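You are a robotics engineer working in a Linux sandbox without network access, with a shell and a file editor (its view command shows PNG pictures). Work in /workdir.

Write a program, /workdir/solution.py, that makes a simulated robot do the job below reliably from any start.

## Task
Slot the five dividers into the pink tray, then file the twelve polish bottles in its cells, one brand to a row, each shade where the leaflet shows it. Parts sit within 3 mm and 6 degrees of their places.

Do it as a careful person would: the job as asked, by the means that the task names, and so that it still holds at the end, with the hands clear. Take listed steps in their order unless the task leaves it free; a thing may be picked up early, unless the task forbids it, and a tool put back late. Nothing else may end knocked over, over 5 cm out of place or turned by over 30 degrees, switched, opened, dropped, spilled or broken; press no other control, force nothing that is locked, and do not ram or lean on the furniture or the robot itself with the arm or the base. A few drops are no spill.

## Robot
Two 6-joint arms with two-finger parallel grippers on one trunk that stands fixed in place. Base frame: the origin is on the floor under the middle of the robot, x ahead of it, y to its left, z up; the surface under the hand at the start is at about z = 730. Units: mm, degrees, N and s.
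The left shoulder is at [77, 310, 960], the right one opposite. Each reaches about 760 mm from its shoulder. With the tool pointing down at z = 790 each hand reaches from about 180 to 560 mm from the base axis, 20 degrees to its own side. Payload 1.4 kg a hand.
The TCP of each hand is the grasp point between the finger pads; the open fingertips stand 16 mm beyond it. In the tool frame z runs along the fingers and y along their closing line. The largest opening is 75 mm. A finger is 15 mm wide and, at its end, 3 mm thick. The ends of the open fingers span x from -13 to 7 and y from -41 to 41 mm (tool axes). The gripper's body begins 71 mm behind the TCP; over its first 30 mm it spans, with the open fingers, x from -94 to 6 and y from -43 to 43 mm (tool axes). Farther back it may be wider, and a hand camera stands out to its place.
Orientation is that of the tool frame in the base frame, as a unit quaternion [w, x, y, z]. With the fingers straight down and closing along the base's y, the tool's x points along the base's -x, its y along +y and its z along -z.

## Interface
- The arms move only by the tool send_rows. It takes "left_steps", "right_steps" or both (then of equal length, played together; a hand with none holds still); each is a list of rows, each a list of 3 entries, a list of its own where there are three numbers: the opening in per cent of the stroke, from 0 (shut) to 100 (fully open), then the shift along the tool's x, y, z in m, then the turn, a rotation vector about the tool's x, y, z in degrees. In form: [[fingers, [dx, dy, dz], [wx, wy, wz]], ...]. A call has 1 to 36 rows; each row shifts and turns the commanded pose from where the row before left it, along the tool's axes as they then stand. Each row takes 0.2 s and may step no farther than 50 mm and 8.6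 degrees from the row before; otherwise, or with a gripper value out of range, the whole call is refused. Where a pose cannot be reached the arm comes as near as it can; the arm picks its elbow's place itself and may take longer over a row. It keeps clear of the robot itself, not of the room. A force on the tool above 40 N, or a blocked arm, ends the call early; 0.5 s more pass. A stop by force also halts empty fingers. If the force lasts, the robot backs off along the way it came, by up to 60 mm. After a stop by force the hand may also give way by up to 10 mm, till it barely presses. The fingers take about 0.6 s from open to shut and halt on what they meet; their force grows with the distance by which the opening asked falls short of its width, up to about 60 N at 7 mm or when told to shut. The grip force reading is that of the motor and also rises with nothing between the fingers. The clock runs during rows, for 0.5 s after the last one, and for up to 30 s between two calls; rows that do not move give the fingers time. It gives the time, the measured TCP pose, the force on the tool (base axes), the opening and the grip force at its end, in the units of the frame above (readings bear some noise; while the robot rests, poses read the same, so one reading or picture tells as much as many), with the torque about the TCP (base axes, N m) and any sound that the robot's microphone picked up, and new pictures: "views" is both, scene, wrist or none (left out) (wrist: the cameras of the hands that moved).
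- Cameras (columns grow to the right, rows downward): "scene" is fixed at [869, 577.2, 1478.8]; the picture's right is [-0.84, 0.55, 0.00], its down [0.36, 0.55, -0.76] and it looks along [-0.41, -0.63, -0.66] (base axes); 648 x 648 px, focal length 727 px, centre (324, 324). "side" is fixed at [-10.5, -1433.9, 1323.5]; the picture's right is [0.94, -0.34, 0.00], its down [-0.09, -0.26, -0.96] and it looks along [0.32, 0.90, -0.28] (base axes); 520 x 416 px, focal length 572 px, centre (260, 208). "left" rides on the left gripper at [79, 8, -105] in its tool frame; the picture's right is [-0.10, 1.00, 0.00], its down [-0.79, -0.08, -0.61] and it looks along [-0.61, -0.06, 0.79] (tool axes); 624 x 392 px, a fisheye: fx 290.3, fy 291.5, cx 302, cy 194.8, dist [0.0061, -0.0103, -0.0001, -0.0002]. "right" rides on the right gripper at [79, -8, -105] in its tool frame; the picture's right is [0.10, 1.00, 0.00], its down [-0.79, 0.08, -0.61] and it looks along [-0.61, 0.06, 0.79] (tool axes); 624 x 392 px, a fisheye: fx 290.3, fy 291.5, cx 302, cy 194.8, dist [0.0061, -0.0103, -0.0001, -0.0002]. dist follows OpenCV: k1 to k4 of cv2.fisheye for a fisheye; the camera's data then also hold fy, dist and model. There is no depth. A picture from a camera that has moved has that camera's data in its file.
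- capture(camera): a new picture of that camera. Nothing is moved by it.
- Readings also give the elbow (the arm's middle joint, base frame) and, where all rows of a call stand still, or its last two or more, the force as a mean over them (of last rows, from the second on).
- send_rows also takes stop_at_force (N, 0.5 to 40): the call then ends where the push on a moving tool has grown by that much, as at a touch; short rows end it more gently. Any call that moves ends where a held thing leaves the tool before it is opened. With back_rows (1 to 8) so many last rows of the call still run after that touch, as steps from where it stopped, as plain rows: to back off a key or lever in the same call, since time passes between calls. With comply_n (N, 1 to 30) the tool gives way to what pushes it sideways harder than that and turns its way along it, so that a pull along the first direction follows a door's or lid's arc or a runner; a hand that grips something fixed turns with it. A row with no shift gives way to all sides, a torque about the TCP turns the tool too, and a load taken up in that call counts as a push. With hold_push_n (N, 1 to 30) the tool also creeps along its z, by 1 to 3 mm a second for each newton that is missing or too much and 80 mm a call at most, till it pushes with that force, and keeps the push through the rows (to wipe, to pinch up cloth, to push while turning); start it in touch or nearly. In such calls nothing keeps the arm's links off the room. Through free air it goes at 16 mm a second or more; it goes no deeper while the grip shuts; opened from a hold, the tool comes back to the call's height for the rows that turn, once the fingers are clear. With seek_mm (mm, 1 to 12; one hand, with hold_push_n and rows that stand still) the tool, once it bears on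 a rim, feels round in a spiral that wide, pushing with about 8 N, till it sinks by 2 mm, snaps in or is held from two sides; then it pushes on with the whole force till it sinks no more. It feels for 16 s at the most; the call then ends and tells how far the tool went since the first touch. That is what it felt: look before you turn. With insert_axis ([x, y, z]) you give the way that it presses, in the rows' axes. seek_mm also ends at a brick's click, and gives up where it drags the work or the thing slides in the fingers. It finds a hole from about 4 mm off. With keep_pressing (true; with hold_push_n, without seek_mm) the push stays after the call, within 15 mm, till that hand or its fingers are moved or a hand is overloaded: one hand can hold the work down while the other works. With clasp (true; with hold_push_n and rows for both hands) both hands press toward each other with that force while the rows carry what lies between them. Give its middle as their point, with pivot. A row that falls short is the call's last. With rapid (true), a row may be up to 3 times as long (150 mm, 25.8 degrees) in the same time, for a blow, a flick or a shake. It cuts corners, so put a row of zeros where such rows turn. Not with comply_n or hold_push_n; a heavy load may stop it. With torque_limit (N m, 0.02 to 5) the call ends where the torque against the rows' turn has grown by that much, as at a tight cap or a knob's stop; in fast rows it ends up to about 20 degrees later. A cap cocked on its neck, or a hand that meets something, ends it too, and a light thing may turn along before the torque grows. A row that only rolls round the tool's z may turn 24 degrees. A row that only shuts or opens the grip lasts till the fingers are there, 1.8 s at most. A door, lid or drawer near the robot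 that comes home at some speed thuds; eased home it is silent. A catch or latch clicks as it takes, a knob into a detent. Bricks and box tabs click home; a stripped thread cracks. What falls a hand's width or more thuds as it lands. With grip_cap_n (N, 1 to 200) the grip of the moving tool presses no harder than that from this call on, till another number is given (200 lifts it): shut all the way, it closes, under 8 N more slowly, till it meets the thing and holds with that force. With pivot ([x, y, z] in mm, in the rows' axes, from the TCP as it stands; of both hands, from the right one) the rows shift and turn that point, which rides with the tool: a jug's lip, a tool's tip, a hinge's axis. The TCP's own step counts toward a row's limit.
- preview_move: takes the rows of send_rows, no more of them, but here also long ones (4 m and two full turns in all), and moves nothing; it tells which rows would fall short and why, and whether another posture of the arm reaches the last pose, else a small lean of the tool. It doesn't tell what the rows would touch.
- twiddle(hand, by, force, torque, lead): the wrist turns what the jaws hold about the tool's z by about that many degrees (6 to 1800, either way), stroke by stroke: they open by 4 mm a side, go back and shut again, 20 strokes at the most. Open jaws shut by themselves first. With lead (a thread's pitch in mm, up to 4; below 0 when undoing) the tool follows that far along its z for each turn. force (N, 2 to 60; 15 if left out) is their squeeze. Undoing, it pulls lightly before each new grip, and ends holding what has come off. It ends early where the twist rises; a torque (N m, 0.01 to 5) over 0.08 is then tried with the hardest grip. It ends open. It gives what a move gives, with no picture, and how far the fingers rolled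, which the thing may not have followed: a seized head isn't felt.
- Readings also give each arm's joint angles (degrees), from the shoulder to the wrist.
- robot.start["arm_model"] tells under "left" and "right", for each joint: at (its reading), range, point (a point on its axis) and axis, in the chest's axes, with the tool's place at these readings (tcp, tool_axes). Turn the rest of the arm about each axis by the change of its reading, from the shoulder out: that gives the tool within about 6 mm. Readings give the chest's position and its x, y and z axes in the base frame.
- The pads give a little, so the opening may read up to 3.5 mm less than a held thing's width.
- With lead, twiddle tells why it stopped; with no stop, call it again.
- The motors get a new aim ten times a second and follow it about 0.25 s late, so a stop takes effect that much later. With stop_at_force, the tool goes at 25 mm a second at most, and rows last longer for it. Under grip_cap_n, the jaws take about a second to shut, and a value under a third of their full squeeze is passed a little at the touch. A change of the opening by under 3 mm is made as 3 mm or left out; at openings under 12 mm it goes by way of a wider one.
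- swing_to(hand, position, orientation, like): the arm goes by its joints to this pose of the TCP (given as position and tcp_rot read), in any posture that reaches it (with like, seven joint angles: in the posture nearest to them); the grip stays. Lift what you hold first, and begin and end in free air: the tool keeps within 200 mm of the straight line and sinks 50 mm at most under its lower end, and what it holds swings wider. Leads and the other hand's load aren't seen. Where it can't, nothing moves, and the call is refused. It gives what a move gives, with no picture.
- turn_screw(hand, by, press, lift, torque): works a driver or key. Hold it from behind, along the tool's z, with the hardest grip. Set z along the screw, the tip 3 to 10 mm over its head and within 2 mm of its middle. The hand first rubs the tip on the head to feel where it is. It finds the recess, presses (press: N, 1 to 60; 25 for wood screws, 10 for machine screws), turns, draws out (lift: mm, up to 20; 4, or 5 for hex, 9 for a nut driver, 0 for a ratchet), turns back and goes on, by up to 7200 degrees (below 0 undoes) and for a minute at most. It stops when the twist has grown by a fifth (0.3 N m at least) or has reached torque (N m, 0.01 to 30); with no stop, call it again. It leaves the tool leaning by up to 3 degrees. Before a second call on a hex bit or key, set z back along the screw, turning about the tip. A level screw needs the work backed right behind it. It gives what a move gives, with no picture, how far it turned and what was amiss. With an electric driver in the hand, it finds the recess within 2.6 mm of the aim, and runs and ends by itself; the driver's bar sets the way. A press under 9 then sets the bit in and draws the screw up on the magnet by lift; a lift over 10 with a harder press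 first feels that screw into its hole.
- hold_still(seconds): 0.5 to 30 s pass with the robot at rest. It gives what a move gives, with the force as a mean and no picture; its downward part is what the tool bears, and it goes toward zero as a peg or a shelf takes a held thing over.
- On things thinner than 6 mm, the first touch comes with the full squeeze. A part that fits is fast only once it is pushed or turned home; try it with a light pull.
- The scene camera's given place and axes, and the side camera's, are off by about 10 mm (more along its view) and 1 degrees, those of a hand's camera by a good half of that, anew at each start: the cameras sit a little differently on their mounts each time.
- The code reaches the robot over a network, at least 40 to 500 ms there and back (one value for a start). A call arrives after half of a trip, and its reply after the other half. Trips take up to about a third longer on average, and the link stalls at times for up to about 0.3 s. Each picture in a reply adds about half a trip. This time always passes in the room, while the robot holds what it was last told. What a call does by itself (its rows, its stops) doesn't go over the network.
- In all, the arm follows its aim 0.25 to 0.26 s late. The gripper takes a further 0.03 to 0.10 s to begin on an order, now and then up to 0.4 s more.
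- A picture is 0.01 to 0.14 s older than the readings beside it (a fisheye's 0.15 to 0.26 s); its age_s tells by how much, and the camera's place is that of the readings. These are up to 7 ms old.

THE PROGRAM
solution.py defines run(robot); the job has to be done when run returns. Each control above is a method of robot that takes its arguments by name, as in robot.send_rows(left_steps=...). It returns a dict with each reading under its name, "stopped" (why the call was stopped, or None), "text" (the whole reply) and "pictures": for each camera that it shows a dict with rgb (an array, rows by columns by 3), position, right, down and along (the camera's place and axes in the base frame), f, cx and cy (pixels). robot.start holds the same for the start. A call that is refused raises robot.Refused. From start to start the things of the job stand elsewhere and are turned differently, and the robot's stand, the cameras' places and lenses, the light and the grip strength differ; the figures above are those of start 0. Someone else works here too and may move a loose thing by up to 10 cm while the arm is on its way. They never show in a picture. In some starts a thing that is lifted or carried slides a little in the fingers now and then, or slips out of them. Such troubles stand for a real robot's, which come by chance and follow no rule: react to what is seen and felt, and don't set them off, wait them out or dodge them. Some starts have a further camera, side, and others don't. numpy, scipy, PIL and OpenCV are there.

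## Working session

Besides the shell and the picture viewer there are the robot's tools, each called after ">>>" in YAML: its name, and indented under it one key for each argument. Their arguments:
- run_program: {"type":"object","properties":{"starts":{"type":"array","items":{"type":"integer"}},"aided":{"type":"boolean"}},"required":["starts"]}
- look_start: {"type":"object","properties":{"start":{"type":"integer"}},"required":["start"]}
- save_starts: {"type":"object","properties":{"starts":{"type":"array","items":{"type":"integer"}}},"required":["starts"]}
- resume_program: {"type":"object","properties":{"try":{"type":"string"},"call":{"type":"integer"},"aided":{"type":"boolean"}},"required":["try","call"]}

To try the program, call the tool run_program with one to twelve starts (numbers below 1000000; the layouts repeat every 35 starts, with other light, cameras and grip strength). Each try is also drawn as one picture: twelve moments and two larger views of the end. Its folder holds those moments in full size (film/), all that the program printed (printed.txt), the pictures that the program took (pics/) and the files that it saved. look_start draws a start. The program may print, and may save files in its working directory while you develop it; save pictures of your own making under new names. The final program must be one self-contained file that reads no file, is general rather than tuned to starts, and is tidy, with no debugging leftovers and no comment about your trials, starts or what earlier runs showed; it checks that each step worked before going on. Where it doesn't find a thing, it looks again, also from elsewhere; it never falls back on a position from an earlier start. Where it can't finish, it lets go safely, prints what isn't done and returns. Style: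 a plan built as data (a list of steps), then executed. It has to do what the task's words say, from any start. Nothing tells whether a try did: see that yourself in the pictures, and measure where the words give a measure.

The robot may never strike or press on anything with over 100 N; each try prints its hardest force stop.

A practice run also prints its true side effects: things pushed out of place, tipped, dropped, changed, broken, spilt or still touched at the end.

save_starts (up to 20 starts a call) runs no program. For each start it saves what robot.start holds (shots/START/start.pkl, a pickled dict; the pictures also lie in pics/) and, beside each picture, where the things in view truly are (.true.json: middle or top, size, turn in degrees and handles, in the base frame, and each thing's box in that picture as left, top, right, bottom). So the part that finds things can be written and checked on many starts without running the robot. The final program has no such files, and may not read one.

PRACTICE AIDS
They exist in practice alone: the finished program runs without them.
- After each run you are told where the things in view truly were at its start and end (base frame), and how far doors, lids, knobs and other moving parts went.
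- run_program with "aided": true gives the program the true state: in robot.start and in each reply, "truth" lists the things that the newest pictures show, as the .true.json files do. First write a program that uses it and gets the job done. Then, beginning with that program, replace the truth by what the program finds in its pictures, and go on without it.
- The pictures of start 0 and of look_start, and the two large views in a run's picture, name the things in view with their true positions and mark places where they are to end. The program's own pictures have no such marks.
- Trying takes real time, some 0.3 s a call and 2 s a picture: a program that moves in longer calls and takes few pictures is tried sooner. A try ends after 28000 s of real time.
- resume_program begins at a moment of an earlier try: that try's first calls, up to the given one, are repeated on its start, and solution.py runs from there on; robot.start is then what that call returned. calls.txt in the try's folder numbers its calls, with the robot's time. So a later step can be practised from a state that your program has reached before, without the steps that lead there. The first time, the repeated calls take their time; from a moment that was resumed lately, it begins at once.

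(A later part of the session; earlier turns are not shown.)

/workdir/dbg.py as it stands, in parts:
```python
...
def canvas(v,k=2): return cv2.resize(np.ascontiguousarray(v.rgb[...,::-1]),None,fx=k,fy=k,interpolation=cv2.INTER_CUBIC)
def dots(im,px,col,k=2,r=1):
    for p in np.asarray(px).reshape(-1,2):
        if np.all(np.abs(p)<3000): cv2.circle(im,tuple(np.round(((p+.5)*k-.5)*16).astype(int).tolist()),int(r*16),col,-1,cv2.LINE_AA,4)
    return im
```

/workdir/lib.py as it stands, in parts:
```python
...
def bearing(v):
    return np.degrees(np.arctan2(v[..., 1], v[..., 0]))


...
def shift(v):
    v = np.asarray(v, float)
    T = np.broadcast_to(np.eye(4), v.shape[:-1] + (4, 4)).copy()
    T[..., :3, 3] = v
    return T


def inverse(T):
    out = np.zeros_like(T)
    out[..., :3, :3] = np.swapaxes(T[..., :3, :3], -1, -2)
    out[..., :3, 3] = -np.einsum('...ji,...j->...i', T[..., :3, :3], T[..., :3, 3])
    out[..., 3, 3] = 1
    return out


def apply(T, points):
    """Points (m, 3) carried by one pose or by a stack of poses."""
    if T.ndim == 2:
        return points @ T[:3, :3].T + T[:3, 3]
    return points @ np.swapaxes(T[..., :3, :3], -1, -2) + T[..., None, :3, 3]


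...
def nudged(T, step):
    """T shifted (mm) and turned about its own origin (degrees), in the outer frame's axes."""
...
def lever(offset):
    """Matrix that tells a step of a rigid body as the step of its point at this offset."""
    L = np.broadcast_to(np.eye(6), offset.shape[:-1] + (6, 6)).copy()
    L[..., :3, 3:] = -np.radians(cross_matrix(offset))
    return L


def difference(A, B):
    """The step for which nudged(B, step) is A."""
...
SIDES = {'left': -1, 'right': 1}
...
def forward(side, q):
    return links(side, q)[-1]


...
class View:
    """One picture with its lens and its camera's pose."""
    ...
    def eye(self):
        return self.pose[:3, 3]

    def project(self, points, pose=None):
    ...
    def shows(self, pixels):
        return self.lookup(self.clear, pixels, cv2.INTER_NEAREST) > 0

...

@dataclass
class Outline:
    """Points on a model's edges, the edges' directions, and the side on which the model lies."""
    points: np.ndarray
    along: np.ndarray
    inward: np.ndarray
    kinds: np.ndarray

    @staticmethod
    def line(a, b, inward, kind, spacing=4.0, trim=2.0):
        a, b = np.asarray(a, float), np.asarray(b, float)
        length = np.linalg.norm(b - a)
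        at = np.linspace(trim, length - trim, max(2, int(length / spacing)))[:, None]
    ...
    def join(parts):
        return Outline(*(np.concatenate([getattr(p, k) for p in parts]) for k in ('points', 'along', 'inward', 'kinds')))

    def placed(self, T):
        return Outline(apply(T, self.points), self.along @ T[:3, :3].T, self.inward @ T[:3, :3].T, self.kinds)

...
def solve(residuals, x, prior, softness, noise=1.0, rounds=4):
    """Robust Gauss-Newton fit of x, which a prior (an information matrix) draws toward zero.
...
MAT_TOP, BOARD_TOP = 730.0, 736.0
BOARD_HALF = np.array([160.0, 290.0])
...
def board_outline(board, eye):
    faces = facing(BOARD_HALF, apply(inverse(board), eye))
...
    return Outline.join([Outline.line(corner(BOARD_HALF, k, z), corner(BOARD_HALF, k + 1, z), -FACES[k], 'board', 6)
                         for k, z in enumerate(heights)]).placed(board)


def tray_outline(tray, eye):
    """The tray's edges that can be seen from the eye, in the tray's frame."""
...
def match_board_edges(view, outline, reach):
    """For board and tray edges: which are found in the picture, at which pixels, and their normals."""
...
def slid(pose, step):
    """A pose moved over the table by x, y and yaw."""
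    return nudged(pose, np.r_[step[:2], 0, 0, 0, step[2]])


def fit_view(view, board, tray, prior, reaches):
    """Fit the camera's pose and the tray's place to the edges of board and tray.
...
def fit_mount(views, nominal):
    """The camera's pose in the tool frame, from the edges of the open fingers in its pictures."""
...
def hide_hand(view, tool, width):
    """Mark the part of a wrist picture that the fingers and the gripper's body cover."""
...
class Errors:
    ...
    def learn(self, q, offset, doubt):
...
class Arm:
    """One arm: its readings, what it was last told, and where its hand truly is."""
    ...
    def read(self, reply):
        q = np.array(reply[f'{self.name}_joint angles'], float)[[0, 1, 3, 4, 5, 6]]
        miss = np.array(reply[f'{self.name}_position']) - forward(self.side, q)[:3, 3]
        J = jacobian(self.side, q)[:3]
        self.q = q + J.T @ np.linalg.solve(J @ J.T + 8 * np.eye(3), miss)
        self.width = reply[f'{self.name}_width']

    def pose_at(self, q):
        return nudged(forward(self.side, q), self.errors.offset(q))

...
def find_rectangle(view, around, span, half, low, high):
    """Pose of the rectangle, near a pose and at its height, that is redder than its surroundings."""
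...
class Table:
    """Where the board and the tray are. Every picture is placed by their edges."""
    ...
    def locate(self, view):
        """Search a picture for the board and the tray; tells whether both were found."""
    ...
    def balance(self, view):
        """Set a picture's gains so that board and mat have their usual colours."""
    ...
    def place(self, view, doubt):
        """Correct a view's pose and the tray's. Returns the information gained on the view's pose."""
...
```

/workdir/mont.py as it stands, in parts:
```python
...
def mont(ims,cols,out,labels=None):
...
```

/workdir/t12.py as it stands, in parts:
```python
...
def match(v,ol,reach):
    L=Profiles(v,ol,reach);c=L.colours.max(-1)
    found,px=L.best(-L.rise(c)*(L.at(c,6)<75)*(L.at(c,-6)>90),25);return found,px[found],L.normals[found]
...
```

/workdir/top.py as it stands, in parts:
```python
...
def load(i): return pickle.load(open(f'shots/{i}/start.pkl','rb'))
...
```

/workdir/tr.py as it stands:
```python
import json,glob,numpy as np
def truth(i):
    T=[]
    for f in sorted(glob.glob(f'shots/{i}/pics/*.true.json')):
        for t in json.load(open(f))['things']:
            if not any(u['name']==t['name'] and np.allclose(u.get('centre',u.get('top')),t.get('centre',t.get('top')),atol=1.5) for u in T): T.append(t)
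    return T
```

```bash
cd /workdir && cat src/c_board.py src/d_hand.py
```

```text
# ---------------------------------------------------------- board and tray

MAT_TOP, BOARD_TOP = 730.0, 736.0
BOARD_HALF = np.array([160.0, 290.0])
TRAY_HALF, TRAY_HEIGHT, TRAY_WALL, TRAY_FLOOR = np.array([62.9, 83.4]), 29.0, 2.5, 3.0
CORNERS = np.array([[-1, -1], [1, -1], [1, 1], [-1, 1]])
FACES = np.array([[0, -1, 0], [1, 0, 0], [0, 1, 0], [-1, 0, 0]])


def tints(colours):
    """Logarithms of red and of blue over green."""
    log = np.log(colours.astype(np.float32) + 6)
    return log[..., 0] - log[..., 1], log[..., 2] - log[..., 1]


def is_pink(colours):
    red, blue = tints(colours)
    return (red > 0.5) & (blue > 0.12) & (red > blue)


def is_wood(colours):
    red, blue = tints(colours)
    return (red > -0.02) & (red < 0.42) & (blue < -0.08) & (blue > -0.75) & (colours[..., 0] > 70)


def is_mat(colours):
    red, blue = tints(colours)
    return (red < -0.12) & (red > -0.6) & (np.abs(blue) < 0.2) & (colours[..., 1] > 45)


def corner(half, k, z):
    return np.r_[CORNERS[k % 4] * half, z]


def facing(half, eye):
    return [FACES[k] @ (eye - corner(half, k, 0)) > 0 for k in range(4)]


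def board_outline(board, eye):
    faces = facing(BOARD_HALF, apply(inverse(board), eye))
    heights = [(MAT_TOP - BOARD_TOP) / 2 if seen else 0 for seen in faces]
    return Outline.join([Outline.line(corner(BOARD_HALF, k, z), corner(BOARD_HALF, k + 1, z), -FACES[k], 'board', 6)
                         for k, z in enumerate(heights)]).placed(board)


def tray_outline(tray, eye):
    """The tray's edges that can be seen from the eye, in the tray's frame."""
    faces = facing(TRAY_HALF, apply(inverse(tray), eye))
    inner = TRAY_HALF - TRAY_WALL
    lines = []
    for k, out in enumerate(FACES):
        if faces[k]:
            edges = [(TRAY_HALF, 0, Z, 'tray'), (TRAY_HALF, TRAY_HEIGHT, -out, 'rim')]
        else:
            edges = [(TRAY_HALF, TRAY_HEIGHT, -out, 'tray'), (inner, TRAY_HEIGHT, out, 'rim')]
        lines += [Outline.line(corner(half, k, z), corner(half, k + 1, z), inward, kind, 3, 4)
                  for half, z, inward, kind in edges]
        if faces[k] != faces[k - 1]:
            inward = -FACES[k - 1] if faces[k] else -out
            lines.append(Outline.line(corner(TRAY_HALF, k, 0), corner(TRAY_HALF, k, TRAY_HEIGHT), inward, 'tray', 3, 3))
    return Outline.join(lines)


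def match_board_edges(view, outline, reach):
    """For board and tray edges: which are found in the picture, at which pixels, and their normals."""
    lines = Profiles(view, outline, reach)
    c = lines.colours
    pink, wood, mat = is_pink(c), is_wood(c), is_mat(c)
    scores = {'board': lines.rise(c[..., 0] - 0.76 * c[..., 1]) * lines.at(wood, 5) * lines.at(mat, -5),
              'tray': lines.rise(0.4 * c[..., 0] - c[..., 1]) * lines.at(pink, 5) * lines.at(wood | mat, -5),
              'rim': lines.rise(c[..., 0]) * lines.at(pink, 0) * lines.at(pink, -4) * (reach < 4)}
    score = sum(s * (outline.kinds == kind)[:, None] for kind, s in scores.items())
    found, pixels = lines.best(score, 10)
    return found, pixels[found], lines.normals[found]


def slid(pose, step):
    """A pose moved over the table by x, y and yaw."""
    return nudged(pose, np.r_[step[:2], 0, 0, 0, step[2]])


def fit_view(view, board, tray, prior, reaches):
    """Fit the camera's pose and the tray's place to the edges of board and tray.

    Returns their nine changes, the information on these, and the counts of matching edge points."""
    guess, x = view.pose, np.zeros(9)
    for reach in reaches:
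        view.pose, placed = nudged(guess, x[:6]), slid(tray, x[6:])
        fixed, moving = board_outline(board, view.eye), tray_outline(placed, view.eye)
        found, pixels, normals = match_board_edges(view, Outline.join([fixed, moving.placed(placed)]), reach)
        fixed, moving = fixed.points[found[:len(fixed.points)]], moving.points[found[len(fixed.points):]]

        def residuals(x):
            points = np.vstack([fixed, apply(slid(tray, x[6:]), moving)])
            return ((view.project(points, nudged(guess, x[:6])) - pixels) * normals).sum(1)

        x, information, left = solve(residuals, x, prior, max(0.4, reach / 6), noise=max(0.7, reach / 4), rounds=3)
    view.pose = guess
    close = np.abs(left) < 1
    return x, information - prior, (close[:len(fixed)].sum(), close[len(fixed):].sum())
# -------------------------------------------------------------------- hand

STROKE = 75.0
FINGER_OUTER = np.array([[6, 2.75, 16], [6.4, 7.3, -11.4], [7.6, 13.3, -29], [7.8, 19.7, -45]])
FINGER_INNER = np.array([[-5.5, 0, 16], [-25.1, 0.4, -7], [-45.8, 1.9, -30]])


def on_finger(points, finger, width):
    """Points given from a finger's pad outward, in the tool frame."""
    return np.asarray(points, float) * [1, finger, 1] + finger * width / 2 * Y


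def finger_outline(width):
    lines = []
    for finger in (-1, 1):
        for edge, inward in ((FINGER_OUTER, -finger * Y), (FINGER_INNER, finger * Y)):
            points = on_finger(edge, finger, width)
            lines += [Outline.line(a, b, inward, 'finger', 2, 1.5) for a, b in zip(points, points[1:])]
        lines.append(Outline.line(*on_finger([[6, 0, 16], FINGER_OUTER[0]], finger, width), -Z, 'finger', 1, 1.3))
    return Outline.join(lines)


def fit_mount(views, nominal):
    """The camera's pose in the tool frame, from the edges of the open fingers in its pictures."""
    outline, x = finger_outline(STROKE), np.zeros(6)
    for reach in (24, 16, 10, 6, 3, 2):
        matches = []
        for view in views:
            view.pose = nominal @ nudged(np.eye(4), x)
            lines = Profiles(view, outline, reach)
            light = lines.colours.max(-1)
            found, pixels = lines.best(-lines.rise(light) * (lines.at(light, 6) < 80) * (lines.at(light, -6) > 90), 25)
            matches.append((view, outline.points[found], pixels[found], lines.normals[found]))

        def residuals(x):
            mount = nominal @ nudged(np.eye(4), x)
            return np.concatenate([((view.project(points, mount) - pixels) * normals).sum(1)
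                                   for view, points, pixels, normals in matches])

        x = solve(residuals, x, loose(4, 4, 8, 0.4, 0.4, 0.4), max(0.4, reach / 6))[0]
    return nominal @ nudged(np.eye(4), x)


def hide_hand(view, tool, width):
    """Mark the part of a wrist picture that the fingers and the gripper's body cover."""
    pieces = [grid([-94, 10], np.linspace(-46, 46, 5), [-52, -100])]
    for finger in (-1, 1):
        tip = [[6, 0, 16], [-6, 0, 16], [6, 3, 16], [6.5, 7.5, -11], [6.5, 0, -11], [-29, 0, -11]]
        root = tip[3:] + [[8, 20, -45], [8, 25, -56], [8, 25, -72], [-30, 25, -72], [8, 0, -72], [-90, 0, -55]]
        pieces += [on_finger(tip, finger, width), on_finger(root, finger, width)]
    covered = np.zeros_like(view.clear)
    for piece in pieces:
        cv2.fillConvexPoly(covered, cv2.convexHull(view.project(apply(tool, piece)).round().astype(np.int32)), 1)
    view.clear[cv2.dilate(covered, np.ones((3, 3), np.uint8)) > 0] = 0
```

```bash
cd /workdir && cat src/e_arm.py src/f_table.py; cat build.py; cat t15.py
```

```text
# --------------------------------------------------------------------- arm

FRICTION_LAG = np.array([0.27, 1.05, 0.95, 0.65, 0.53, 0.42])
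GEAR_PLAY = np.array([0.14, 0.04, 0.0, 0.04, 0.09, 0.04])


class Errors:
    """Gaussian-process model of how far the hand truly is from where its motors say."""
    SPREAD = np.r_[18, 18, 8, 0.5, 0.5, [2.0] * 6, [1.0] * 3]
    LOCAL = ((35.0, 1.0, 0.12), (8.0, 0.7, 0.07))
    MEMORY = 70

    def __init__(self, side):
        self.side = side
        self.records = []
        self.joints, self.weights, self.precision = np.zeros((0, 6)), np.zeros(0), np.zeros((0, 0))

    def features(self, q):
        tool = forward(self.side, q)
        stand = lever(tool[..., :3, 3] - shoulder(self.side))[..., :5]
        hand = np.concatenate([tool[..., :3, :3], 0 * tool[..., :3, :3]], -2)
        return np.concatenate([stand, jacobian(self.side, q), hand], -1) * self.SPREAD

    def covariance(self, a, b):
        Fa, Fb = (self.features(q).reshape(-1, len(self.SPREAD)) for q in (a, b))
        apart = np.square(a[:, None] - b).sum(-1)
        return Fa @ Fb.T + sum(np.kron(np.exp(-apart / (2 * span ** 2)), np.diag(np.repeat([mm, degrees], 3) ** 2))
                               for span, mm, degrees in self.LOCAL)

    def learn(self, q, offset, doubt):
        self.records.append((q, offset, doubt))
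        if len(self.records) > self.MEMORY:
            del self.records[self.MEMORY // 4]
        joints, offsets, doubts = zip(*self.records)
        self.joints = np.array(joints)
        self.precision = np.linalg.inv(self.covariance(self.joints, self.joints) + block_diag(*doubts))
        self.weights = self.precision @ np.concatenate(offsets)

    def offset(self, q):
        rows, weights = q.reshape(-1, 6), self.weights.reshape(-1, 6)
        out = self.features(rows) @ np.einsum('nij,ni->j', self.features(self.joints), weights)
        apart = np.square(rows[:, None] - self.joints).sum(-1)
        for span, mm, degrees in self.LOCAL:
            out += np.exp(-apart / (2 * span ** 2)) @ weights * np.repeat([mm, degrees], 3) ** 2
        return out.reshape(q.shape)

    def doubt(self, q):
        shared = self.covariance(q[None], self.joints)
        return self.covariance(q[None], q[None]) - shared @ self.precision @ shared.T


class Arm:
    """One arm: its readings, what it was last told, and where its hand truly is."""

    def __init__(self, robot, name):
        self.robot, self.name, self.side = robot, name, SIDES[name]
        self.errors = Errors(self.side)
        self.q = np.zeros(6)
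        self.read(robot.start)
        self.told, self.link = self.q.copy(), self.q.copy()
        self.opening = STROKE
        self.mount = inverse(forward(self.side, self.q)) @ View(robot.start['pictures'][name]).pose

    def read(self, reply):
        q = np.array(reply[f'{self.name}_joint angles'], float)[[0, 1, 3, 4, 5, 6]]
        miss = np.array(reply[f'{self.name}_position']) - forward(self.side, q)[:3, 3]
        J = jacobian(self.side, q)[:3]
        self.q = q + J.T @ np.linalg.solve(J @ J.T + 8 * np.eye(3), miss)
        self.width = reply[f'{self.name}_width']

    def pose_at(self, q):
        return nudged(forward(self.side, q), self.errors.offset(q))

    @property
    def pose(self):
        return self.pose_at(self.link)

    def joints_for(self, T):
        q = backward(self.side, T)
        for _ in range(3):
            q = backward(self.side, nudged(T, -self.errors.offset(q)))
        return q

    def send(self, commands, opening=None, **options):
        """Play joint commands, one to a row, and read where the arm got to."""
        self.opening = self.opening if opening is None else float(np.clip(opening, 0, STROKE))
        rows, last = [], forward(self.side, self.told)
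        for pose in forward(self.side, np.array(commands)):
            whole = difference(pose, last)
            parts = int(max(np.linalg.norm(whole[:3]) / 49, np.linalg.norm(whole[3:]) / 8.5)) + 1
            for _ in range(parts):
                step = (whole / parts).reshape(2, 3) @ last[:3, :3]
                rows.append([100 * self.opening / STROKE, (step[0] / 1000).tolist(), step[1].tolist()])
                last = nudged(last, whole / parts)
        for first in range(0, len(rows), 36):
            reply = self.robot.send_rows(**{f'{self.name}_steps': rows[first:first + 36]}, **options)
            if reply['stopped']:
                break
        self.read(reply)
        self.link = np.clip(self.link, self.q - GEAR_PLAY, self.q + GEAR_PLAY)
        self.told = self.q.copy() if reply['stopped'] else np.array(commands[-1])
        return reply

    def follow(self, path, opening=None, **options):
        """Pass along a path of joint angles, leading each moving joint by what its friction holds back."""
        path = np.array(path)
        still = np.abs(path - self.link).max(0) < 0.05 + 0.1 * FRICTION_LAG
        link, way, commands = self.link, np.zeros(6), []
        for q in path:
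            way = np.where(np.abs(q - link) > 0.02, np.sign(q - link), way)
            link = np.where(np.abs(q - link) > 0.02, q, link)
            commands.append(np.where(still, self.q, q + way * (FRICTION_LAG + GEAR_PLAY)))
        return self.send(commands + commands[-1:], opening, **options)

    def line(self, goal, pace=25.0):
        """Joint path that takes the hand straight to a pose, slowing toward both ends."""
        start = self.pose
        step = difference(goal, start)
        rows = int(1.5 * max(np.linalg.norm(step[:3]), 5 * np.linalg.norm(step[3:])) / pace) + 3
        return self.joints_for(nudged(start, eased(rows)[:, None] * step))

    def swing(self, q):
        """Joint path that goes by the joints to these angles."""
        step = difference(forward(self.side, q), forward(self.side, self.q))
        rows = int(1.5 * max(np.linalg.norm(step[:3]) / 45, np.linalg.norm(step[3:]) / 8, np.abs(q - self.q).max() / 12)) + 3
        return self.link + eased(rows)[:, None] * (q - self.link)


def eased(rows):
    t = np.arange(1, rows + 1) / rows
    return t * t * (3 - 2 * t)
# ------------------------------------------------------ looking at the table

WOOD_COLOUR, MAT_COLOUR = np.array([200.0, 174, 132]), np.array([100.0, 132, 128])


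def find_rectangle(view, around, span, half, low, high):
    """Pose of the rectangle, near a pose and at its height, that is redder than its surroundings."""
    cell, band = 4.0, 20.0
    steps = np.arange(-span, span + 1, cell)
    points = grid(steps, steps, [0])
    sizes = [tuple(2 * np.round((half[::-1] + margin) / cell).astype(int) + 1) for margin in (0, band)]
    best = (-np.inf, around)
    for yaw in np.arange(-30, 31, 3):
        plane = around @ turn(2, yaw)
        pixels = view.project(apply(plane, points)).reshape(len(steps), len(steps), 2)
        red, shown = tints(view.colours(pixels))[0], view.shows(pixels)
        votes = np.float32(np.clip(red - np.median(red[shown]), low, high) * shown)
        within, widened = (cv2.boxFilter(votes, -1, size, normalize=False, borderType=cv2.BORDER_CONSTANT) for size in sizes)
        inner, outer = (np.prod(size) for size in sizes)
        score = (within / inner - (widened - within) / (outer - inner)).ravel()
        if score.max() > best[0]:
            best = (score.max(), plane @ shift(points[score.argmax()]))
    return best[1]


def box_distance(points, pose, half):
    """Signed distance from a box, or in the plane from a rectangle where half has two entries."""
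    over = np.abs((points - pose[:3, 3]) @ pose[:3, :len(half)]) - half
    return np.linalg.norm(np.maximum(over, 0), axis=-1) + np.minimum(over.max(-1), 0)


class Table:
    """Where the board and the tray are. Every picture is placed by their edges."""
    TRAY_DOUBT = loose(3, 3, 1.5)

    def __init__(self, robot):
        self.robot = robot
        self.board = self.tray = None

    def capture(self, camera):
        return View(self.robot.capture(camera=camera)['pictures'][camera])

    def locate(self, view):
        """Search a picture for the board and the tray; tells whether both were found."""
        self.board = find_rectangle(view, shift([450, 0, BOARD_TOP]), 600, BOARD_HALF, -0.25, 0.2)
        self.tray = self.board
        for _ in range(2):
            self.balance(view)
            self.find_tray(view)
            self.place(view, np.diag([20.0, 20, 10, 2, 2, 2]) ** 2)
        return view.counts[0] > 130 and view.counts[1] > 150

    def find_tray(self, view):
        rise = shift(TRAY_HEIGHT / 2 * Z)
        self.tray = find_rectangle(view, self.board @ rise, 320, TRAY_HALF + 3, 0.3, 0.8) @ inverse(rise)

    def balance(self, view):
        """Set a picture's gains so that board and mat have their usual colours."""
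        points = apply(self.board, grid(np.arange(-190, 191, 10), np.arange(-320, 321, 10), [0]))
        outside = box_distance(points, self.board, BOARD_HALF)
        pixels = view.project(points)
        usable = view.shows(pixels) & (box_distance(points, self.tray, TRAY_HALF) > 30)
        gains, weights = [np.zeros(3)], [np.full(3, 0.01)]
        for part, usual in ((outside < -10, WOOD_COLOUR), (outside > 10, MAT_COLOUR)):
            colours = view.lookup(view.rgb, pixels[usable & part])
            if len(colours) > 20:
                middle = np.median(colours, 0)
                gains.append(np.log(usual / (middle + 1)))
                weights.append(min(len(colours), 200) * np.where(middle < 240, 1, 0.1))
        view.gain = np.float32(np.exp(np.average(gains, 0, weights)))

    def place(self, view, doubt):
        """Correct a view's pose and the tray's. Returns the information gained on the view's pose."""
        prior = block_diag(np.linalg.inv(doubt), self.TRAY_DOUBT)
        spread = np.sqrt(np.diag(doubt))
        widest = np.clip(4 * spread[:3].max() + 15 * spread[3:].max(), 12, 50)
        x, gained, view.counts = fit_view(view, self.board, self.tray, prior, np.r_[np.geomspace(widest, 2, 7), 2])
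        view.pose = nudged(view.pose, x[:6])
        if view.counts[1] > 100:
            self.tray = slid(self.tray, x[6:])
        shared = gained[:6, 6:]
        return gained[:6, :6] - shared @ np.linalg.solve(gained[6:, 6:] + self.TRAY_DOUBT, shared.T)

    def place_by_hand(self, view, arm, q):
        """Place a picture that an arm took at these joint angles, and teach the arm where its hand was."""
        guess = arm.pose_at(q)
        view.pose = guess @ arm.mount
        hide_hand(view, guess, arm.width)
        self.balance(view)
        to_eye = lever(view.eye - guess[:3, 3])
        doubt = 4 * arm.errors.doubt(q) + np.diag([1, 1, 1, 0.2, 0.2, 0.2]) ** 2
        gained = self.place(view, to_eye @ doubt @ to_eye.T)
        view.tool = view.pose @ inverse(arm.mount)
        if sum(view.counts) > 120:
            noise = np.linalg.inv(to_eye.T @ gained @ to_eye + 1e-4 * np.eye(6)) + np.diag([0.2] * 3 + [0.04] * 3) ** 2
            arm.errors.learn(q, difference(view.tool, forward(arm.side, q)), 2 * noise)
        return view

    def look(self, arm):
        return self.place_by_hand(self.capture(arm.name), arm, arm.link)
import glob,sys
def build(out='solution.py',extra=None):
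    s='\n\n'.join(open(f).read().rstrip('\n')+'\n' for f in sorted(glob.glob('/workdir/src/*.py')))
    if extra: s+='\n\n'+open(extra).read()
    open(out,'w').write(s)
if __name__=='__main__':
    build('/workdir/lib.py'); build('/workdir/solution.py',sys.argv[1] if len(sys.argv)>1 else None)
import pickle,time
from lib import *
from tr import truth
np.set_printoptions(precision=1,suppress=True,linewidth=220)
class R:
    def __init__(s,i): s.start=pickle.load(open(f'shots/{i}/start.pkl','rb'))
    def capture(s,camera): return s.start
for i in range(40):
    r=R(i);o=np.array(min(t['centre'] for t in truth(i) if t['name']=='long divider'));out=[i]
    for cam in('left','right','scene'):
        tb=Table(r);v=tb.capture(cam)
        if cam!='scene':
            a=Arm(r,cam);hide_hand(v,a.pose,75)
        ok=tb.locate(v)
        out+=['|',int(ok),(tb.board[:2,3]-o[:2]-[125,-85]).round(),bearing(tb.board[:3,0]).round(),(inverse(tb.board)@tb.tray)[:2,3].round()]
    for h in SIDES:
        a=Arm(r,h);a.mount=fit_mount([View(r.start['pictures'][h])],a.mount);v=tb.look(a);out+=['|',*map(int,v.counts)]
    print(*out)
```

View /workdir/start0/pics/000_scene.png

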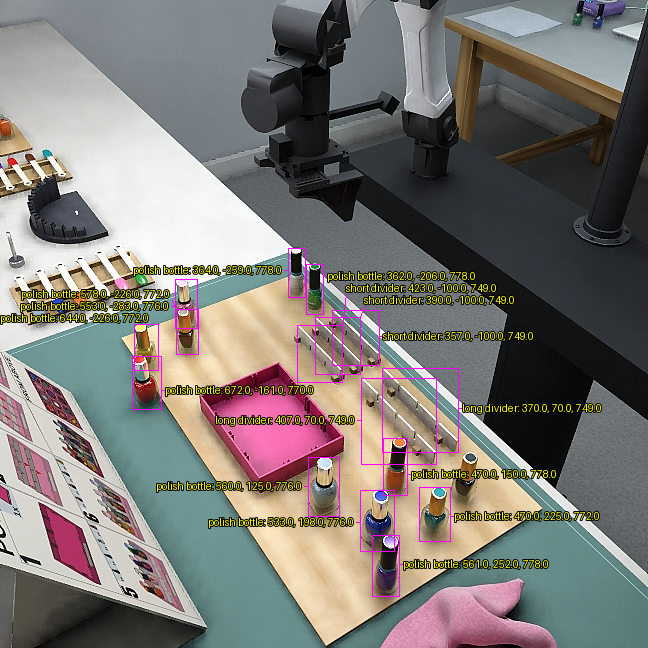

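```bash
cd /workdir && cat x_collect.py mont.py dbg.py tr.py top.py; ls runs; ls v | head -80
```

```text
import pickle,sys
from scipy.spatial.transform import Rotation as Rot
def run(robot):
    st=robot.start;LOG=[]
    rp=lambda r,h:shift(r[h+'_position'])@np.block([[Rot.from_quat(np.roll(r[h+'_tcp_rot'],-1)).as_matrix(),np.zeros((3,1))],[np.zeros((1,3)),np.ones((1,1))]])
    cmd={h:rp(st,h) for h in SIDES}
    seen=[]
    def note(r):
        for t in r.get('truth') or []:
            if not any(np.allclose(t['centre'],u['centre'],atol=3) for u in seen): seen.append(t)
    print(type(st['truth']),str(st['truth'])[:300])
    note(st)
    def go(h,T,g=100,look=True,tag=''):
        s=SIDES[h];q0=backward(s,cmd[h]);q1=backward(s,T);d=difference(T,cmd[h])
        n=int(max(1,np.linalg.norm(d[:3])/35+1,np.abs(q1-q0).max()/5+1));rows=[]
        path=[forward(s,q0+(q1-q0)*k/n) for k in range(1,n+1)]
        if min(p[2,3] for p in path)<min(T[2,3],cmd[h][2,3])-8 : print('dips')
        for P in path+[T]*2:
            d=difference(P,cmd[h]);R=cmd[h][:3,:3];rows.append([g,list(R.T@d[:3]/1000),list(R.T@d[3:])]);cmd[h]=P
        while rows:
            r=robot.send_rows(**{h+'_steps':rows[:36]},views='wrist' if look and len(rows)<=36 else 'none');rows=rows[36:]
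            if r['stopped'] or 'reach' in r['text']: print(r['text'][-400:])
        if look: note(r);LOG.append(dict(h=h,tag=tag,qc=q1,q0=q0,r={k:v for k,v in r.items() if k not in('text','truth')}))
    def ok(h,T):
        q=backward(SIDES[h],T);return np.all((q>JOINT_LOW+[0,0,22,3,3,3])&(q<JOINT_HIGH-3))
    def best(h,p,daz,t0=0):
        az=bearing(np.array(p)-shoulder(SIDES[h]))+daz
        for t in range(t0,46,5):
            if ok(h,hand_pose(p,az,t)): return hand_pose(p,az,t),t
        return None,99
    park={h:hand_pose([280,-400*SIDES[h],1000],0) for h in SIDES}
    for h in SIDES: go(h,park[h],tag='park')
    o=np.array(min((t['centre'] for t in seen if t['name']=='long divider')));tray=o+[185,-70,0];tray[2]=0
    rng=np.random.default_rng(int(o[0]+o[1]+seen[-1]['centre'][0]))
    for h,s in SIDES.items():
        go(h,best(h,tray+[-110,-170*s,950],0)[0],tag='survey')
        go(h,best(h,tray+[20,-190*s,940],0,5)[0],tag='survey',g=50)
        for k,(dz,daz,g) in enumerate([(900,0,0),(870,-25,20),(870,35,100)]):
            T,t=best(h,tray+[rng.uniform(-40,20),rng.uniform(-40,40),dz],daz,int(rng.integers(0,3))*10)
            if T is not None: go(h,T,g,tag='tray')
        T=hand_pose(tray+[-150,-70*s,870],90*s,10)
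        if ok(h,T): go(h,T,tag='div')
        B=[t for t in seen if 'bottle' in t['name'] and (t['centre'][1]<tray[1])==(s>0)]
        B.sort(key=lambda t:t['centre'][0])
        for b in B:
            for daz in(rng.uniform(-35,-5),rng.uniform(5,35)):
                p=np.array(b['centre']);p[2]=856
                for back in(0,20,40,60,80,100):
                    pp=p-back*heading(bearing(p-shoulder(s)));pp[0]=min(pp[0],o[0]+320)
                    T,t=best(h,pp,daz,int(rng.integers(0,3))*10)
                    if t<=30: break
                if t<=30: go(h,T,tag='bottle')
        go(h,shift([0,0,60])@cmd[h] if ok(h,shift([0,0,60])@cmd[h]) else cmd[h],look=False)
        go(h,park[h],look=False)
    pickle.dump(dict(log=LOG,truth=seen),open('log.pkl','wb'))
import cv2,sys,numpy as np
def mont(ims,cols,out,labels=None):
    h=max(i.shape[0] for i in ims); w=max(i.shape[1] for i in ims)
    rows=(len(ims)+cols-1)//cols
    M=np.zeros((rows*h,cols*w,3),np.uint8)
    for k,i in enumerate(ims):
        i=i.copy()
        if i.ndim==2: i=cv2.cvtColor(i,cv2.COLOR_GRAY2BGR)
        if labels: cv2.putText(i,str(labels[k]),(3,14),0,0.5,(0,255,255),1,cv2.LINE_AA)
        M[(k//cols)*h:(k//cols)*h+i.shape[0],(k%cols)*w:(k%cols)*w+i.shape[1]]=i
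    cv2.imwrite(out,M)
import cv2,numpy as np
from mont import mont
def canvas(v,k=2): return cv2.resize(np.ascontiguousarray(v.rgb[...,::-1]),None,fx=k,fy=k,interpolation=cv2.INTER_CUBIC)
def dots(im,px,col,k=2,r=1):
    for p in np.asarray(px).reshape(-1,2):
        if np.all(np.abs(p)<3000): cv2.circle(im,tuple(np.round(((p+.5)*k-.5)*16).astype(int).tolist()),int(r*16),col,-1,cv2.LINE_AA,4)
    return im
import json,glob,numpy as np
def truth(i):
    T=[]
    for f in sorted(glob.glob(f'shots/{i}/pics/*.true.json')):
        for t in json.load(open(f))['things']:
            if not any(u['name']==t['name'] and np.allclose(u.get('centre',u.get('top')),t.get('centre',t.get('top')),atol=1.5) for u in T): T.append(t)
    return T
import numpy as np,cv2,pickle,json
from tr import truth
from mont import mont
from scipy.optimize import least_squares
from scipy.spatial.transform import Rotation as Rot
def load(i): return pickle.load(open(f'shots/{i}/start.pkl','rb'))
def proj(c,P):
    P=np.asarray(P,float)
    d=P-c['position']; x=d@c['right']; y=d@c['down']; z=d@c['along']
    if c.get('model')=='fisheye':
        r=np.hypot(x,y); th=np.arctan2(r,z); k=c['dist']; t2=th*th
        td=th*(1+t2*(k[0]+t2*(k[1]+t2*(k[2]+t2*k[3])))); s=td/np.maximum(r,1e-9)
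        return np.stack([c['cx']+c['f']*x*s,c['cy']+c['fy']*y*s],-1)
    return np.stack([c['cx']+c['f']*x/z,c['cy']+c['f']*y/z],-1)
def rect(c,z,x0,x1,y0,y1,s):
    X,Y=np.meshgrid(np.arange(x1,x0,-1/s),np.arange(y1,y0,-1/s),indexing='ij')
    uv=proj(c,np.stack([X,Y,0*X+z],-1)).astype(np.float32)
    return cv2.remap(c['rgb'][...,::-1],uv[...,0],uv[...,1],cv2.INTER_CUBIC)
if __name__=='__main__':
    ims=[]
    for i in range(35):
        T=truth(i); o=np.array([t for t in T if t['name']=='long divider'][0]['centre'])
        im=np.full((330,480,3),255,np.uint8)
        f=lambda x,y:(int(240-y*0.5),int(400-x*0.5))
        for yy in (300,-300):
            cv2.circle(im,f(60,yy),int(490*.5),(200,200,200)); cv2.circle(im,f(60,yy),int(600*.5),(200,200,255))
        cv2.rectangle(im,f(o[0]-35,o[1]+200),f(o[0]+270,o[1]-360),(100,180,220),1)
        cv2.rectangle(im,f(o[0]+98,o[1]+14),f(o[0]+222,o[1]-152),(200,0,255),1)
        for t in T:
            x,y,z=t['centre']
            if 'div' in t['name']: cv2.line(im,f(x,y-t['size'][0]/2),f(x,y+t['size'][0]/2),(90,90,90),1)
            else:
                col={80:(255,0,0),84:(0,0,0),72:(0,160,220)}[int(t['size'][2])]
                cv2.circle(im,f(x,y),int(t['size'][0]/4),col,1 if t['tilt']<3 else -1)
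        ims.append(im[:310])
    mont(ims[:20],4,'v/a.png',list(range(20))); mont(ims[20:],4,'v/b.png',list(range(20,35)))
003_start4
004_start0
005_start2
006_start15
007_start15
007_start26
008_start101
008_start102
008_start105
008_start109
008_start110
008_start111
008_start117
008_start124
a.png
b.png
c.png
```

```bash
cd /workdir && cat > t17.py <<'E'
import pickle
from lib import *
from dbg import *
ims=[];lab=[]
for s in (101,110):
    L=pickle.load(open(f'runs/008_start{s}/log.pkl','rb'))['log']
    for tag in('park','survey','div'):
        e=[e for e in L if e['tag']==tag][-1 if tag!='survey' else 0]
        ims.append(canvas(View(e['r']['pictures'][e['h']]),1));lab.append(f'{s} {tag} {e["h"]}')
mont([ims[i] for i in(0,3,1,4,2,5)],2,'v/a.png',[lab[i] for i in(0,3,1,4,2,5)])
E
python3 t17.py
```

```text
(no output)
```

View /workdir/v/a.png

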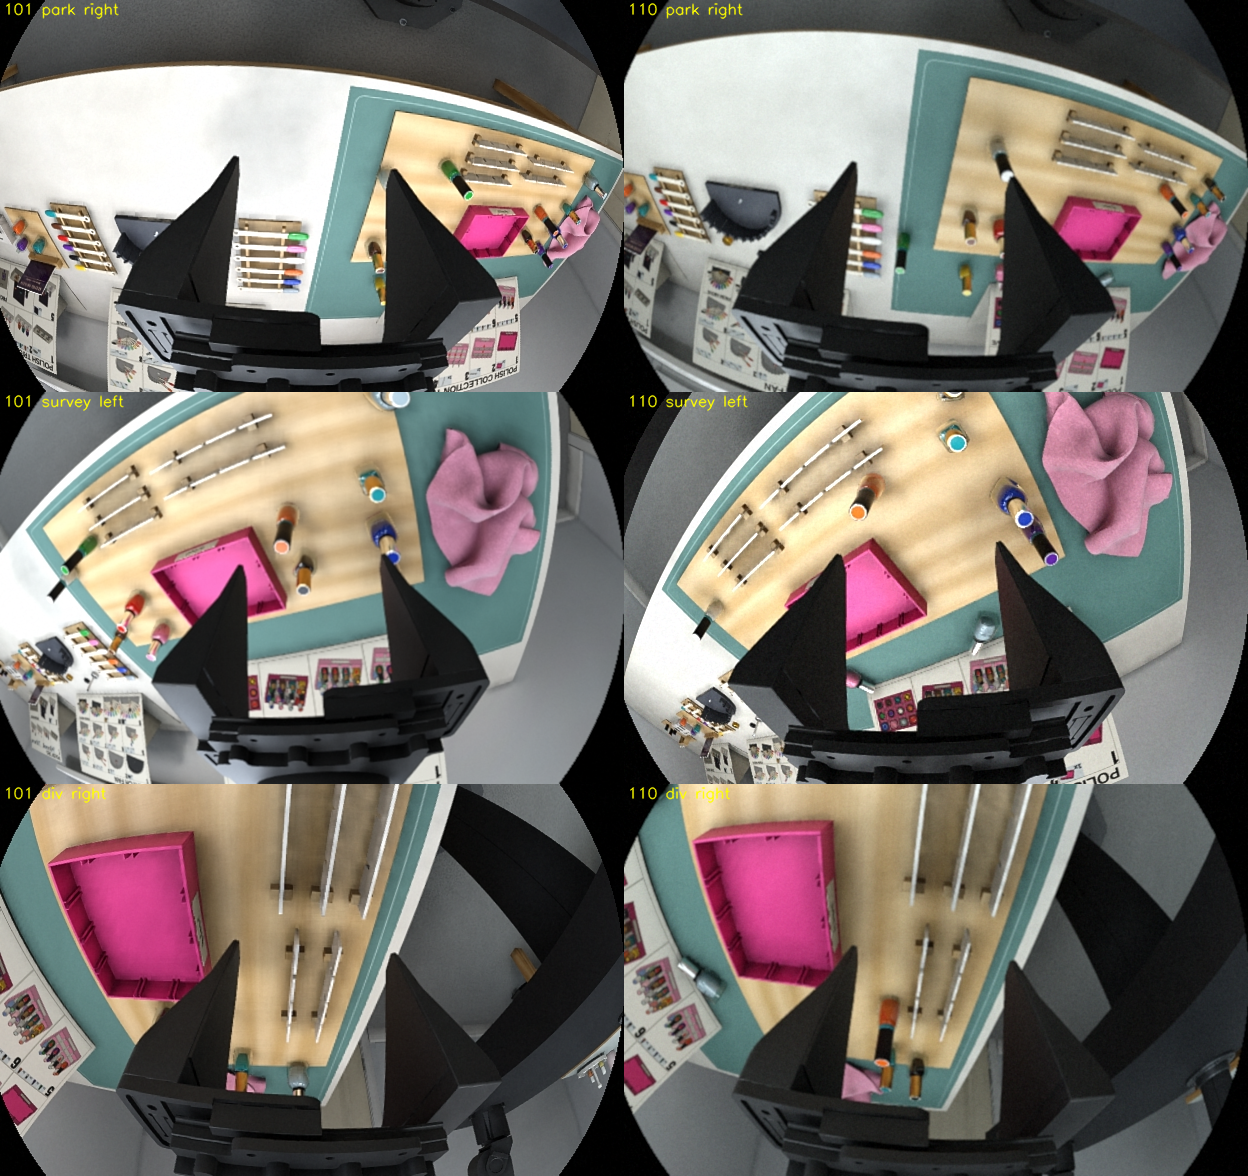

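```bash
cd /workdir && python3 - <<'E'
s=open('src/c_board.py').read()
a=s.index('def fit_view')
s=s[:a]+'''def fit_view(view, board, tray, prior, reaches):
    """Fit the camera's pose and the tray's place to the edges of board and tray.

    Returns their nine changes, the information on these, and for board and tray how many
    edge points match and how many are in view."""
    guess, x = view.pose, np.zeros(9)
    for reach in reaches:
        view.pose, placed = nudged(guess, x[:6]), slid(tray, x[6:])
        fixed, moving = board_outline(board, view.eye), tray_outline(placed, view.eye)
        outline = Outline.join([fixed, moving.placed(placed)])
        found, pixels, normals = match_board_edges(view, outline, reach)
        fixed, moving = fixed.points[found[:len(fixed.points)]], moving.points[found[len(fixed.points):]]

        def residuals(x):
            points = np.vstack([fixed, apply(slid(tray, x[6:]), moving)])
            return ((view.project(points, nudged(guess, x[:6])) - pixels) * normals).sum(1)

        x, information, left = solve(residuals, x, prior, max(0.4, reach / 6), noise=max(0.7, reach / 4), rounds=3)
    shown = view.shows(view.project(outline.points))
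    view.pose = guess
    matching = outline.kinds[found][np.abs(left) < 1]
    return x, information - prior, {kind: Match((matching == kind).sum(), (outline.kinds[shown] == kind).sum())
                                    for kind in ('board', 'tray')}
'''
s=s.replace('''def tints(colours):''','''@dataclass
class Match:
    """How many of a model's edge points were found in a picture, of how many that are in view."""
    found: int
    expected: int

    @property
    def share(self):
        return self.found / (self.expected + 10)


def tints(colours):''')
open('src/c_board.py','w').write(s)
s=open('src/f_table.py').read()
a=s.index('    def locate');b=s.index('    def balance')
s=s[:a]+'''    def locate(self, view):
        """Search a picture for the board and the tray; tells whether the board was found."""
        self.board = self.tray = find_rectangle(view, shift([450, 0, BOARD_TOP]), 600, BOARD_HALF, -0.25, 0.2)
        for _ in range(2):
            self.balance(view)
            self.tray = self.find_tray(view)
            self.place(view, view.pose, np.diag([20.0, 20, 10, 2, 2, 2]) ** 2)
        return view.match['board'].share > 0.45

    def find_tray(self, view):
        rise = shift(TRAY_HEIGHT / 2 * Z)
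        return find_rectangle(view, self.board @ rise, 320, TRAY_HALF + 3, 0.3, 0.8) @ inverse(rise)

'''+s[b:]
a=s.index('    def place(self')
s=s[:a]+'''    def place(self, view, guess, doubt, tray=None):
        """Set a view's pose, starting from a guess, and the tray's where the view shows it well."""
        tray, tray_doubt = (self.tray, self.TRAY_DOUBT) if tray is None else (tray, self.TRAY_DOUBT / 9)
        spread = np.sqrt(np.diag(doubt))
        widest = np.clip(4 * spread[:3].max() + 15 * spread[3:].max(), 16, 40)
        view.pose = guess
        x, gained, view.match = fit_view(view, self.board, tray, block_diag(np.linalg.inv(doubt), tray_doubt),
                                         np.r_[np.geomspace(widest, 2, 7), 2])
        view.pose = nudged(guess, x[:6])
        shared = gained[:6, 6:]
        view.information = gained[:6, :6] - shared @ np.linalg.solve(gained[6:, 6:] + tray_doubt, shared.T)
        view.has_tray = view.match['tray'].found > 40 and view.match['tray'].share > 0.45
        if view.has_tray:
            self.tray = slid(tray, x[6:])

    def place_by_hand(self, view, arm, q):
        """Place a picture that an arm took at these joint angles, and teach the arm where its hand was."""
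        tool = arm.pose_at(q)
        guess = view.pose = tool @ arm.mount
        hide_hand(view, tool, arm.width)
        self.balance(view)
        to_eye = lever(view.eye - tool[:3, 3])
        doubt = to_eye @ (4 * arm.errors.doubt(q) + np.diag([1, 1, 1, 0.2, 0.2, 0.2]) ** 2) @ to_eye.T
        if not arm.errors.records:
            seen = find_rectangle(view, self.board, 440, BOARD_HALF, -0.25, 0.2)
            guess, doubt = self.board @ inverse(seen) @ guess, np.diag([20.0, 20, 15, 3, 3, 3]) ** 2
        self.place(view, guess, doubt)
        self.balance(view)
        if not view.has_tray and view.match['board'].share > 0.4:
            self.place(view, guess, doubt, self.find_tray(view))
        view.tool = view.pose @ inverse(arm.mount)
        view.placed = view.match['board'].share > (0.2 if view.has_tray else 0.45)
        if view.placed:
            noise = np.linalg.inv(to_eye.T @ view.information @ to_eye + 1e-4 * np.eye(6))
            arm.errors.learn(q, difference(view.tool, forward(arm.side, q)), 2 * noise + np.diag([0.25] * 3 + [0.05] * 3) ** 2)
        return view

    def look(self, arm):
        return self.place_by_hand(self.capture(arm.name), arm, arm.link)
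'''
open('src/f_table.py','w').write(s)
E
sed -i 's/SPREAD = np.r_\[18, 18, 8/SPREAD = np.r_[25, 25, 8/' src/e_arm.py
python3 build.py
cat > t15.py <<'E'
import pickle,time
from lib import *
from tr import truth
np.set_printoptions(precision=1,suppress=True,linewidth=220)
class R:
    def __init__(s,i): s.start=pickle.load(open(f'shots/{i}/start.pkl','rb'))
    def capture(s,camera): return s.start
f=lambda v:'%.2f %.2f'%(v.match['board'].share,v.match['tray'].share)
for i in range(40):
    r=R(i);o=np.array(min(t['centre'] for t in truth(i) if t['name']=='long divider'));out=[i]
    tb=Table(r);v=tb.capture('scene')
    ok=tb.locate(v)
    out+=['|',int(ok),f(v),(tb.board[:2,3]-o[:2]-[125,-85]).round(),bearing(tb.board[:3,0]).round(),(inverse(tb.board)@tb.tray)[:2,3].round()]
    for h in SIDES:
        a=Arm(r,h);a.mount=fit_mount([View(r.start['pictures'][h])],a.mount);v=tb.look(a);out+=['|',int(v.placed),f(v),(inverse(tb.board)@tb.tray)[:2,3].round()]
    print(*out)
E
time python3 t15.py
```

```text
0 | 1 0.83 0.92 [35. 15.] 0.0 [61.  1.] | 1 0.26 0.68 [61. -3.] | 1 0.63 0.88 [60. -0.]
1 | 1 0.78 0.84 [-1. -9.] 0.0 [60.  1.] | 1 0.73 0.73 [61. -1.] | 1 0.78 0.72 [61. -0.]
2 | 1 0.88 0.95 [-3.  5.] 0.0 [61.  0.] | 1 0.78 0.57 [60. -1.] | 1 0.83 0.82 [60. -0.]
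3 | 1 0.81 0.88 [-19.  -5.] 0.0 [61. -0.] | 1 0.24 0.63 [60. -1.] | 1 0.77 0.81 [60. -0.]
4 | 1 0.75 0.91 [-1. -7.] 0.0 [60. -1.] | 1 0.81 0.77 [60. -0.] | 1 0.82 0.81 [60.  0.]
5 | 1 0.71 0.48 [  9. -11.] 0.0 [61. -4.] | 1 0.81 0.85 [60. -1.] | 1 0.86 0.72 [60.  0.]
6 | 1 0.79 0.91 [ 1. -3.] 0.0 [60.  1.] | 1 0.77 0.68 [60.  0.] | 0 0.07 0.73 [62.  1.]
7 | 1 0.93 0.73 [-13. -19.] 0.0 [60.  0.] | 1 0.70 0.72 [60. -0.] | 1 0.53 0.71 [60.  1.]
8 | 1 0.93 0.95 [15.  3.] 0.0 [60.  0.] | 1 0.89 0.78 [60. -1.] | 1 0.79 0.82 [60. -0.]
9 | 1 0.85 0.91 [ 27. -23.] 0.0 [61.  0.] | 1 0.58 0.74 [59. -2.] | 1 0.77 0.80 [60.  0.]
10 | 1 0.87 0.92 [ 3. -5.] 0.0 [60. -1.] | 1 0.82 0.83 [60. -1.] | 1 0.58 0.75 [59. -0.]
11 | 1 0.84 0.76 [31. -3.] 0.0 [60.  1.] | 1 0.91 0.82 [60.  0.] | 1 0.80 0.73 [60. -0.]
12 | 1 0.90 0.89 [-13.  27.] 0.0 [60.  0.] | 0 0.00 0.63 [61.  2.] | 1 0.79 0.69 [60. -0.]
13 | 1 0.77 0.00 [23. 15.] 0.0 [338. -73.] | 1 0.69 0.60 [60. -2.] | 0 0.01 0.62 [60. -1.]
14 | 1 0.80 0.83 [13.  5.] 0.0 [60.  1.] | 1 0.78 0.88 [59. -1.] | 1 0.82 0.69 [60.  0.]
15 | 1 0.81 0.95 [-1. -9.] 0.0 [61. -1.] | 1 0.78 0.59 [60. -0.] | 1 0.71 0.75 [59. -1.]
16 | 1 0.78 0.79 [  3. -13.] 0.0 [60.  1.] | 0 0.07 0.64 [61. -0.] | 0 0.03 0.62 [59. -2.]
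17 | 1 0.86 0.94 [17.  5.] 0.0 [61.  0.] | 1 0.41 0.78 [60.  0.] | 1 0.77 0.82 [60. -0.]
18 | 1 0.82 0.95 [-11.  -7.] 0.0 [61. -0.] | 1 0.84 0.76 [60. -0.] | 1 0.70 0.72 [60. -0.]
19 | 1 0.85 0.83 [ 1. -1.] 0.0 [60.  1.] | 1 0.77 0.79 [59. -0.] | 1 0.77 0.78 [60.  0.]
20 | 1 0.86 0.95 [11. 21.] 0.0 [61.  0.] | 1 0.82 0.72 [60. -0.] | 1 0.81 0.81 [60.  0.]
21 | 1 0.75 0.80 [-13. -13.] 0.0 [60.  1.] | 1 0.69 0.69 [60. -0.] | 1 0.67 0.70 [60.  1.]
22 | 1 0.90 0.94 [11. -3.] 0.0 [60. -0.] | 1 0.85 0.77 [60. -0.] | 1 0.80 0.83 [59.  1.]
23 | 1 0.74 0.78 [-7. 17.] 0.0 [60.  0.] | 1 0.70 0.78 [60. -0.] | 1 0.82 0.71 [60. -0.]
24 | 1 0.85 0.93 [-3.  1.] 0.0 [61. -0.] | 1 0.73 0.77 [60. -0.] | 1 0.56 0.76 [60.  0.]
25 | 1 0.55 0.57 [-25.  19.] 0.0 [61. 37.] | 0 0.05 0.56 [63. 36.] | 1 0.55 0.58 [55. 25.]
26 | 1 0.87 0.85 [-11. -33.] 0.0 [61. -0.] | 1 0.42 0.82 [60. -1.] | 1 0.85 0.82 [60. -1.]
27 | 1 0.88 0.95 [-13. -15.] 0.0 [61. -0.] | 1 0.77 0.75 [59. -1.] | 1 0.80 0.86 [60.  0.]
28 | 1 0.69 0.82 [-17. -31.] 0.0 [60. -1.] | 1 0.73 0.75 [60.  0.] | 1 0.74 0.80 [60.  1.]
29 | 1 0.84 0.91 [-7. -7.] 0.0 [60. -0.] | 1 0.86 0.70 [60. -0.] | 1 0.82 0.62 [60. -1.]
30 | 1 0.81 0.95 [  3. -27.] 0.0 [61.  0.] | 1 0.46 0.76 [61. -1.] | 1 0.83 0.88 [59. -1.]
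31 | 1 0.82 0.83 [-1. -3.] 0.0 [60. -0.] | 1 0.77 0.68 [60.  0.] | 1 0.68 0.76 [61. -1.]
32 | 1 0.81 0.77 [  1. -13.] 0.0 [60.  1.] | 1 0.76 0.68 [60. -0.] | 1 0.80 0.74 [60. -0.]
33 | 1 0.76 0.95 [ -1. -19.] 0.0 [61.  0.] | 1 0.90 0.78 [60. -1.] | 1 0.81 0.70 [60. -1.]
34 | 1 0.90 0.76 [-23.   1.] 0.0 [60. -0.] | 1 0.73 0.81 [59.  1.] | 1 0.85 0.76 [60.  0.]
35 | 1 0.83 0.91 [23.  3.] 0.0 [60.  1.] | 1 0.70 0.73 [60. -0.] | 1 0.79 0.82 [60. -0.]
36 | 1 0.78 0.87 [-13.  -1.] 0.0 [60.  1.] | 1 0.72 0.76 [60. -0.] | 1 0.81 0.78 [60.  0.]
37 | 1 0.81 0.92 [-15.   1.] 0.0 [60. -1.] | 1 0.83 0.76 [60. -1.] | 1 0.83 0.83 [60. -0.]
38 | 1 0.81 0.92 [13. -5.] 0.0 [61.  1.] | 1 0.84 0.72 [60. -0.] | 1 0.81 0.80 [60.  0.]
39 | 1 0.80 0.80 [11. 37.] 0.0 [60. -1.] | 0 0.17 0.75 [57. -3.] | 1 0.81 0.81 [60. -1.]
real	0m31.012s
user	0m38.462s
sys	0m1.830s
```

```bash
cd /workdir && cat > t18.py <<'E'
import pickle,time
from lib import *
from dbg import *
np.set_printoptions(precision=1,suppress=True,linewidth=220)
class R:
    def __init__(s,i): s.start=pickle.load(open(f'shots/{i}/start.pkl','rb'))
    def capture(s,camera): return s.start
def draw(tb,v):
    im=canvas(v,1)
    dots(im,v.project(board_outline(tb.board,v.eye).points),(0,0,255),1)
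    dots(im,v.project(tray_outline(tb.tray,v.eye).placed(tb.tray).points),(0,255,0),1)
    return im
ims=[]
for i,h in((12,'left'),(16,'right'),(6,'right'),(25,'scene')):
    r=R(i);tb=Table(r);v=tb.capture('scene');tb.locate(v)
    if h!='scene':
        a=Arm(r,h);a.mount=fit_mount([View(r.start['pictures'][h])],a.mount);v=tb.look(a);print(difference(v.tool,forward(a.side,a.q)),v.gain)
    ims.append(draw(tb,v)[-500:])
mont(ims,2,'v/a.png')
E
python3 t18.py
```

```text
[ 0.4 59.7 16.6  2.3  0.5 -1.5] [0.9 0.9 0.9]
[  2.6 -31.3   0.3  -2.9   2.8   0.6] [1.2 1.2 1.1]
[-3.4 -7.1  8.2  1.1 -0.8 -3.4] [1.1 1.1 1.2]
```

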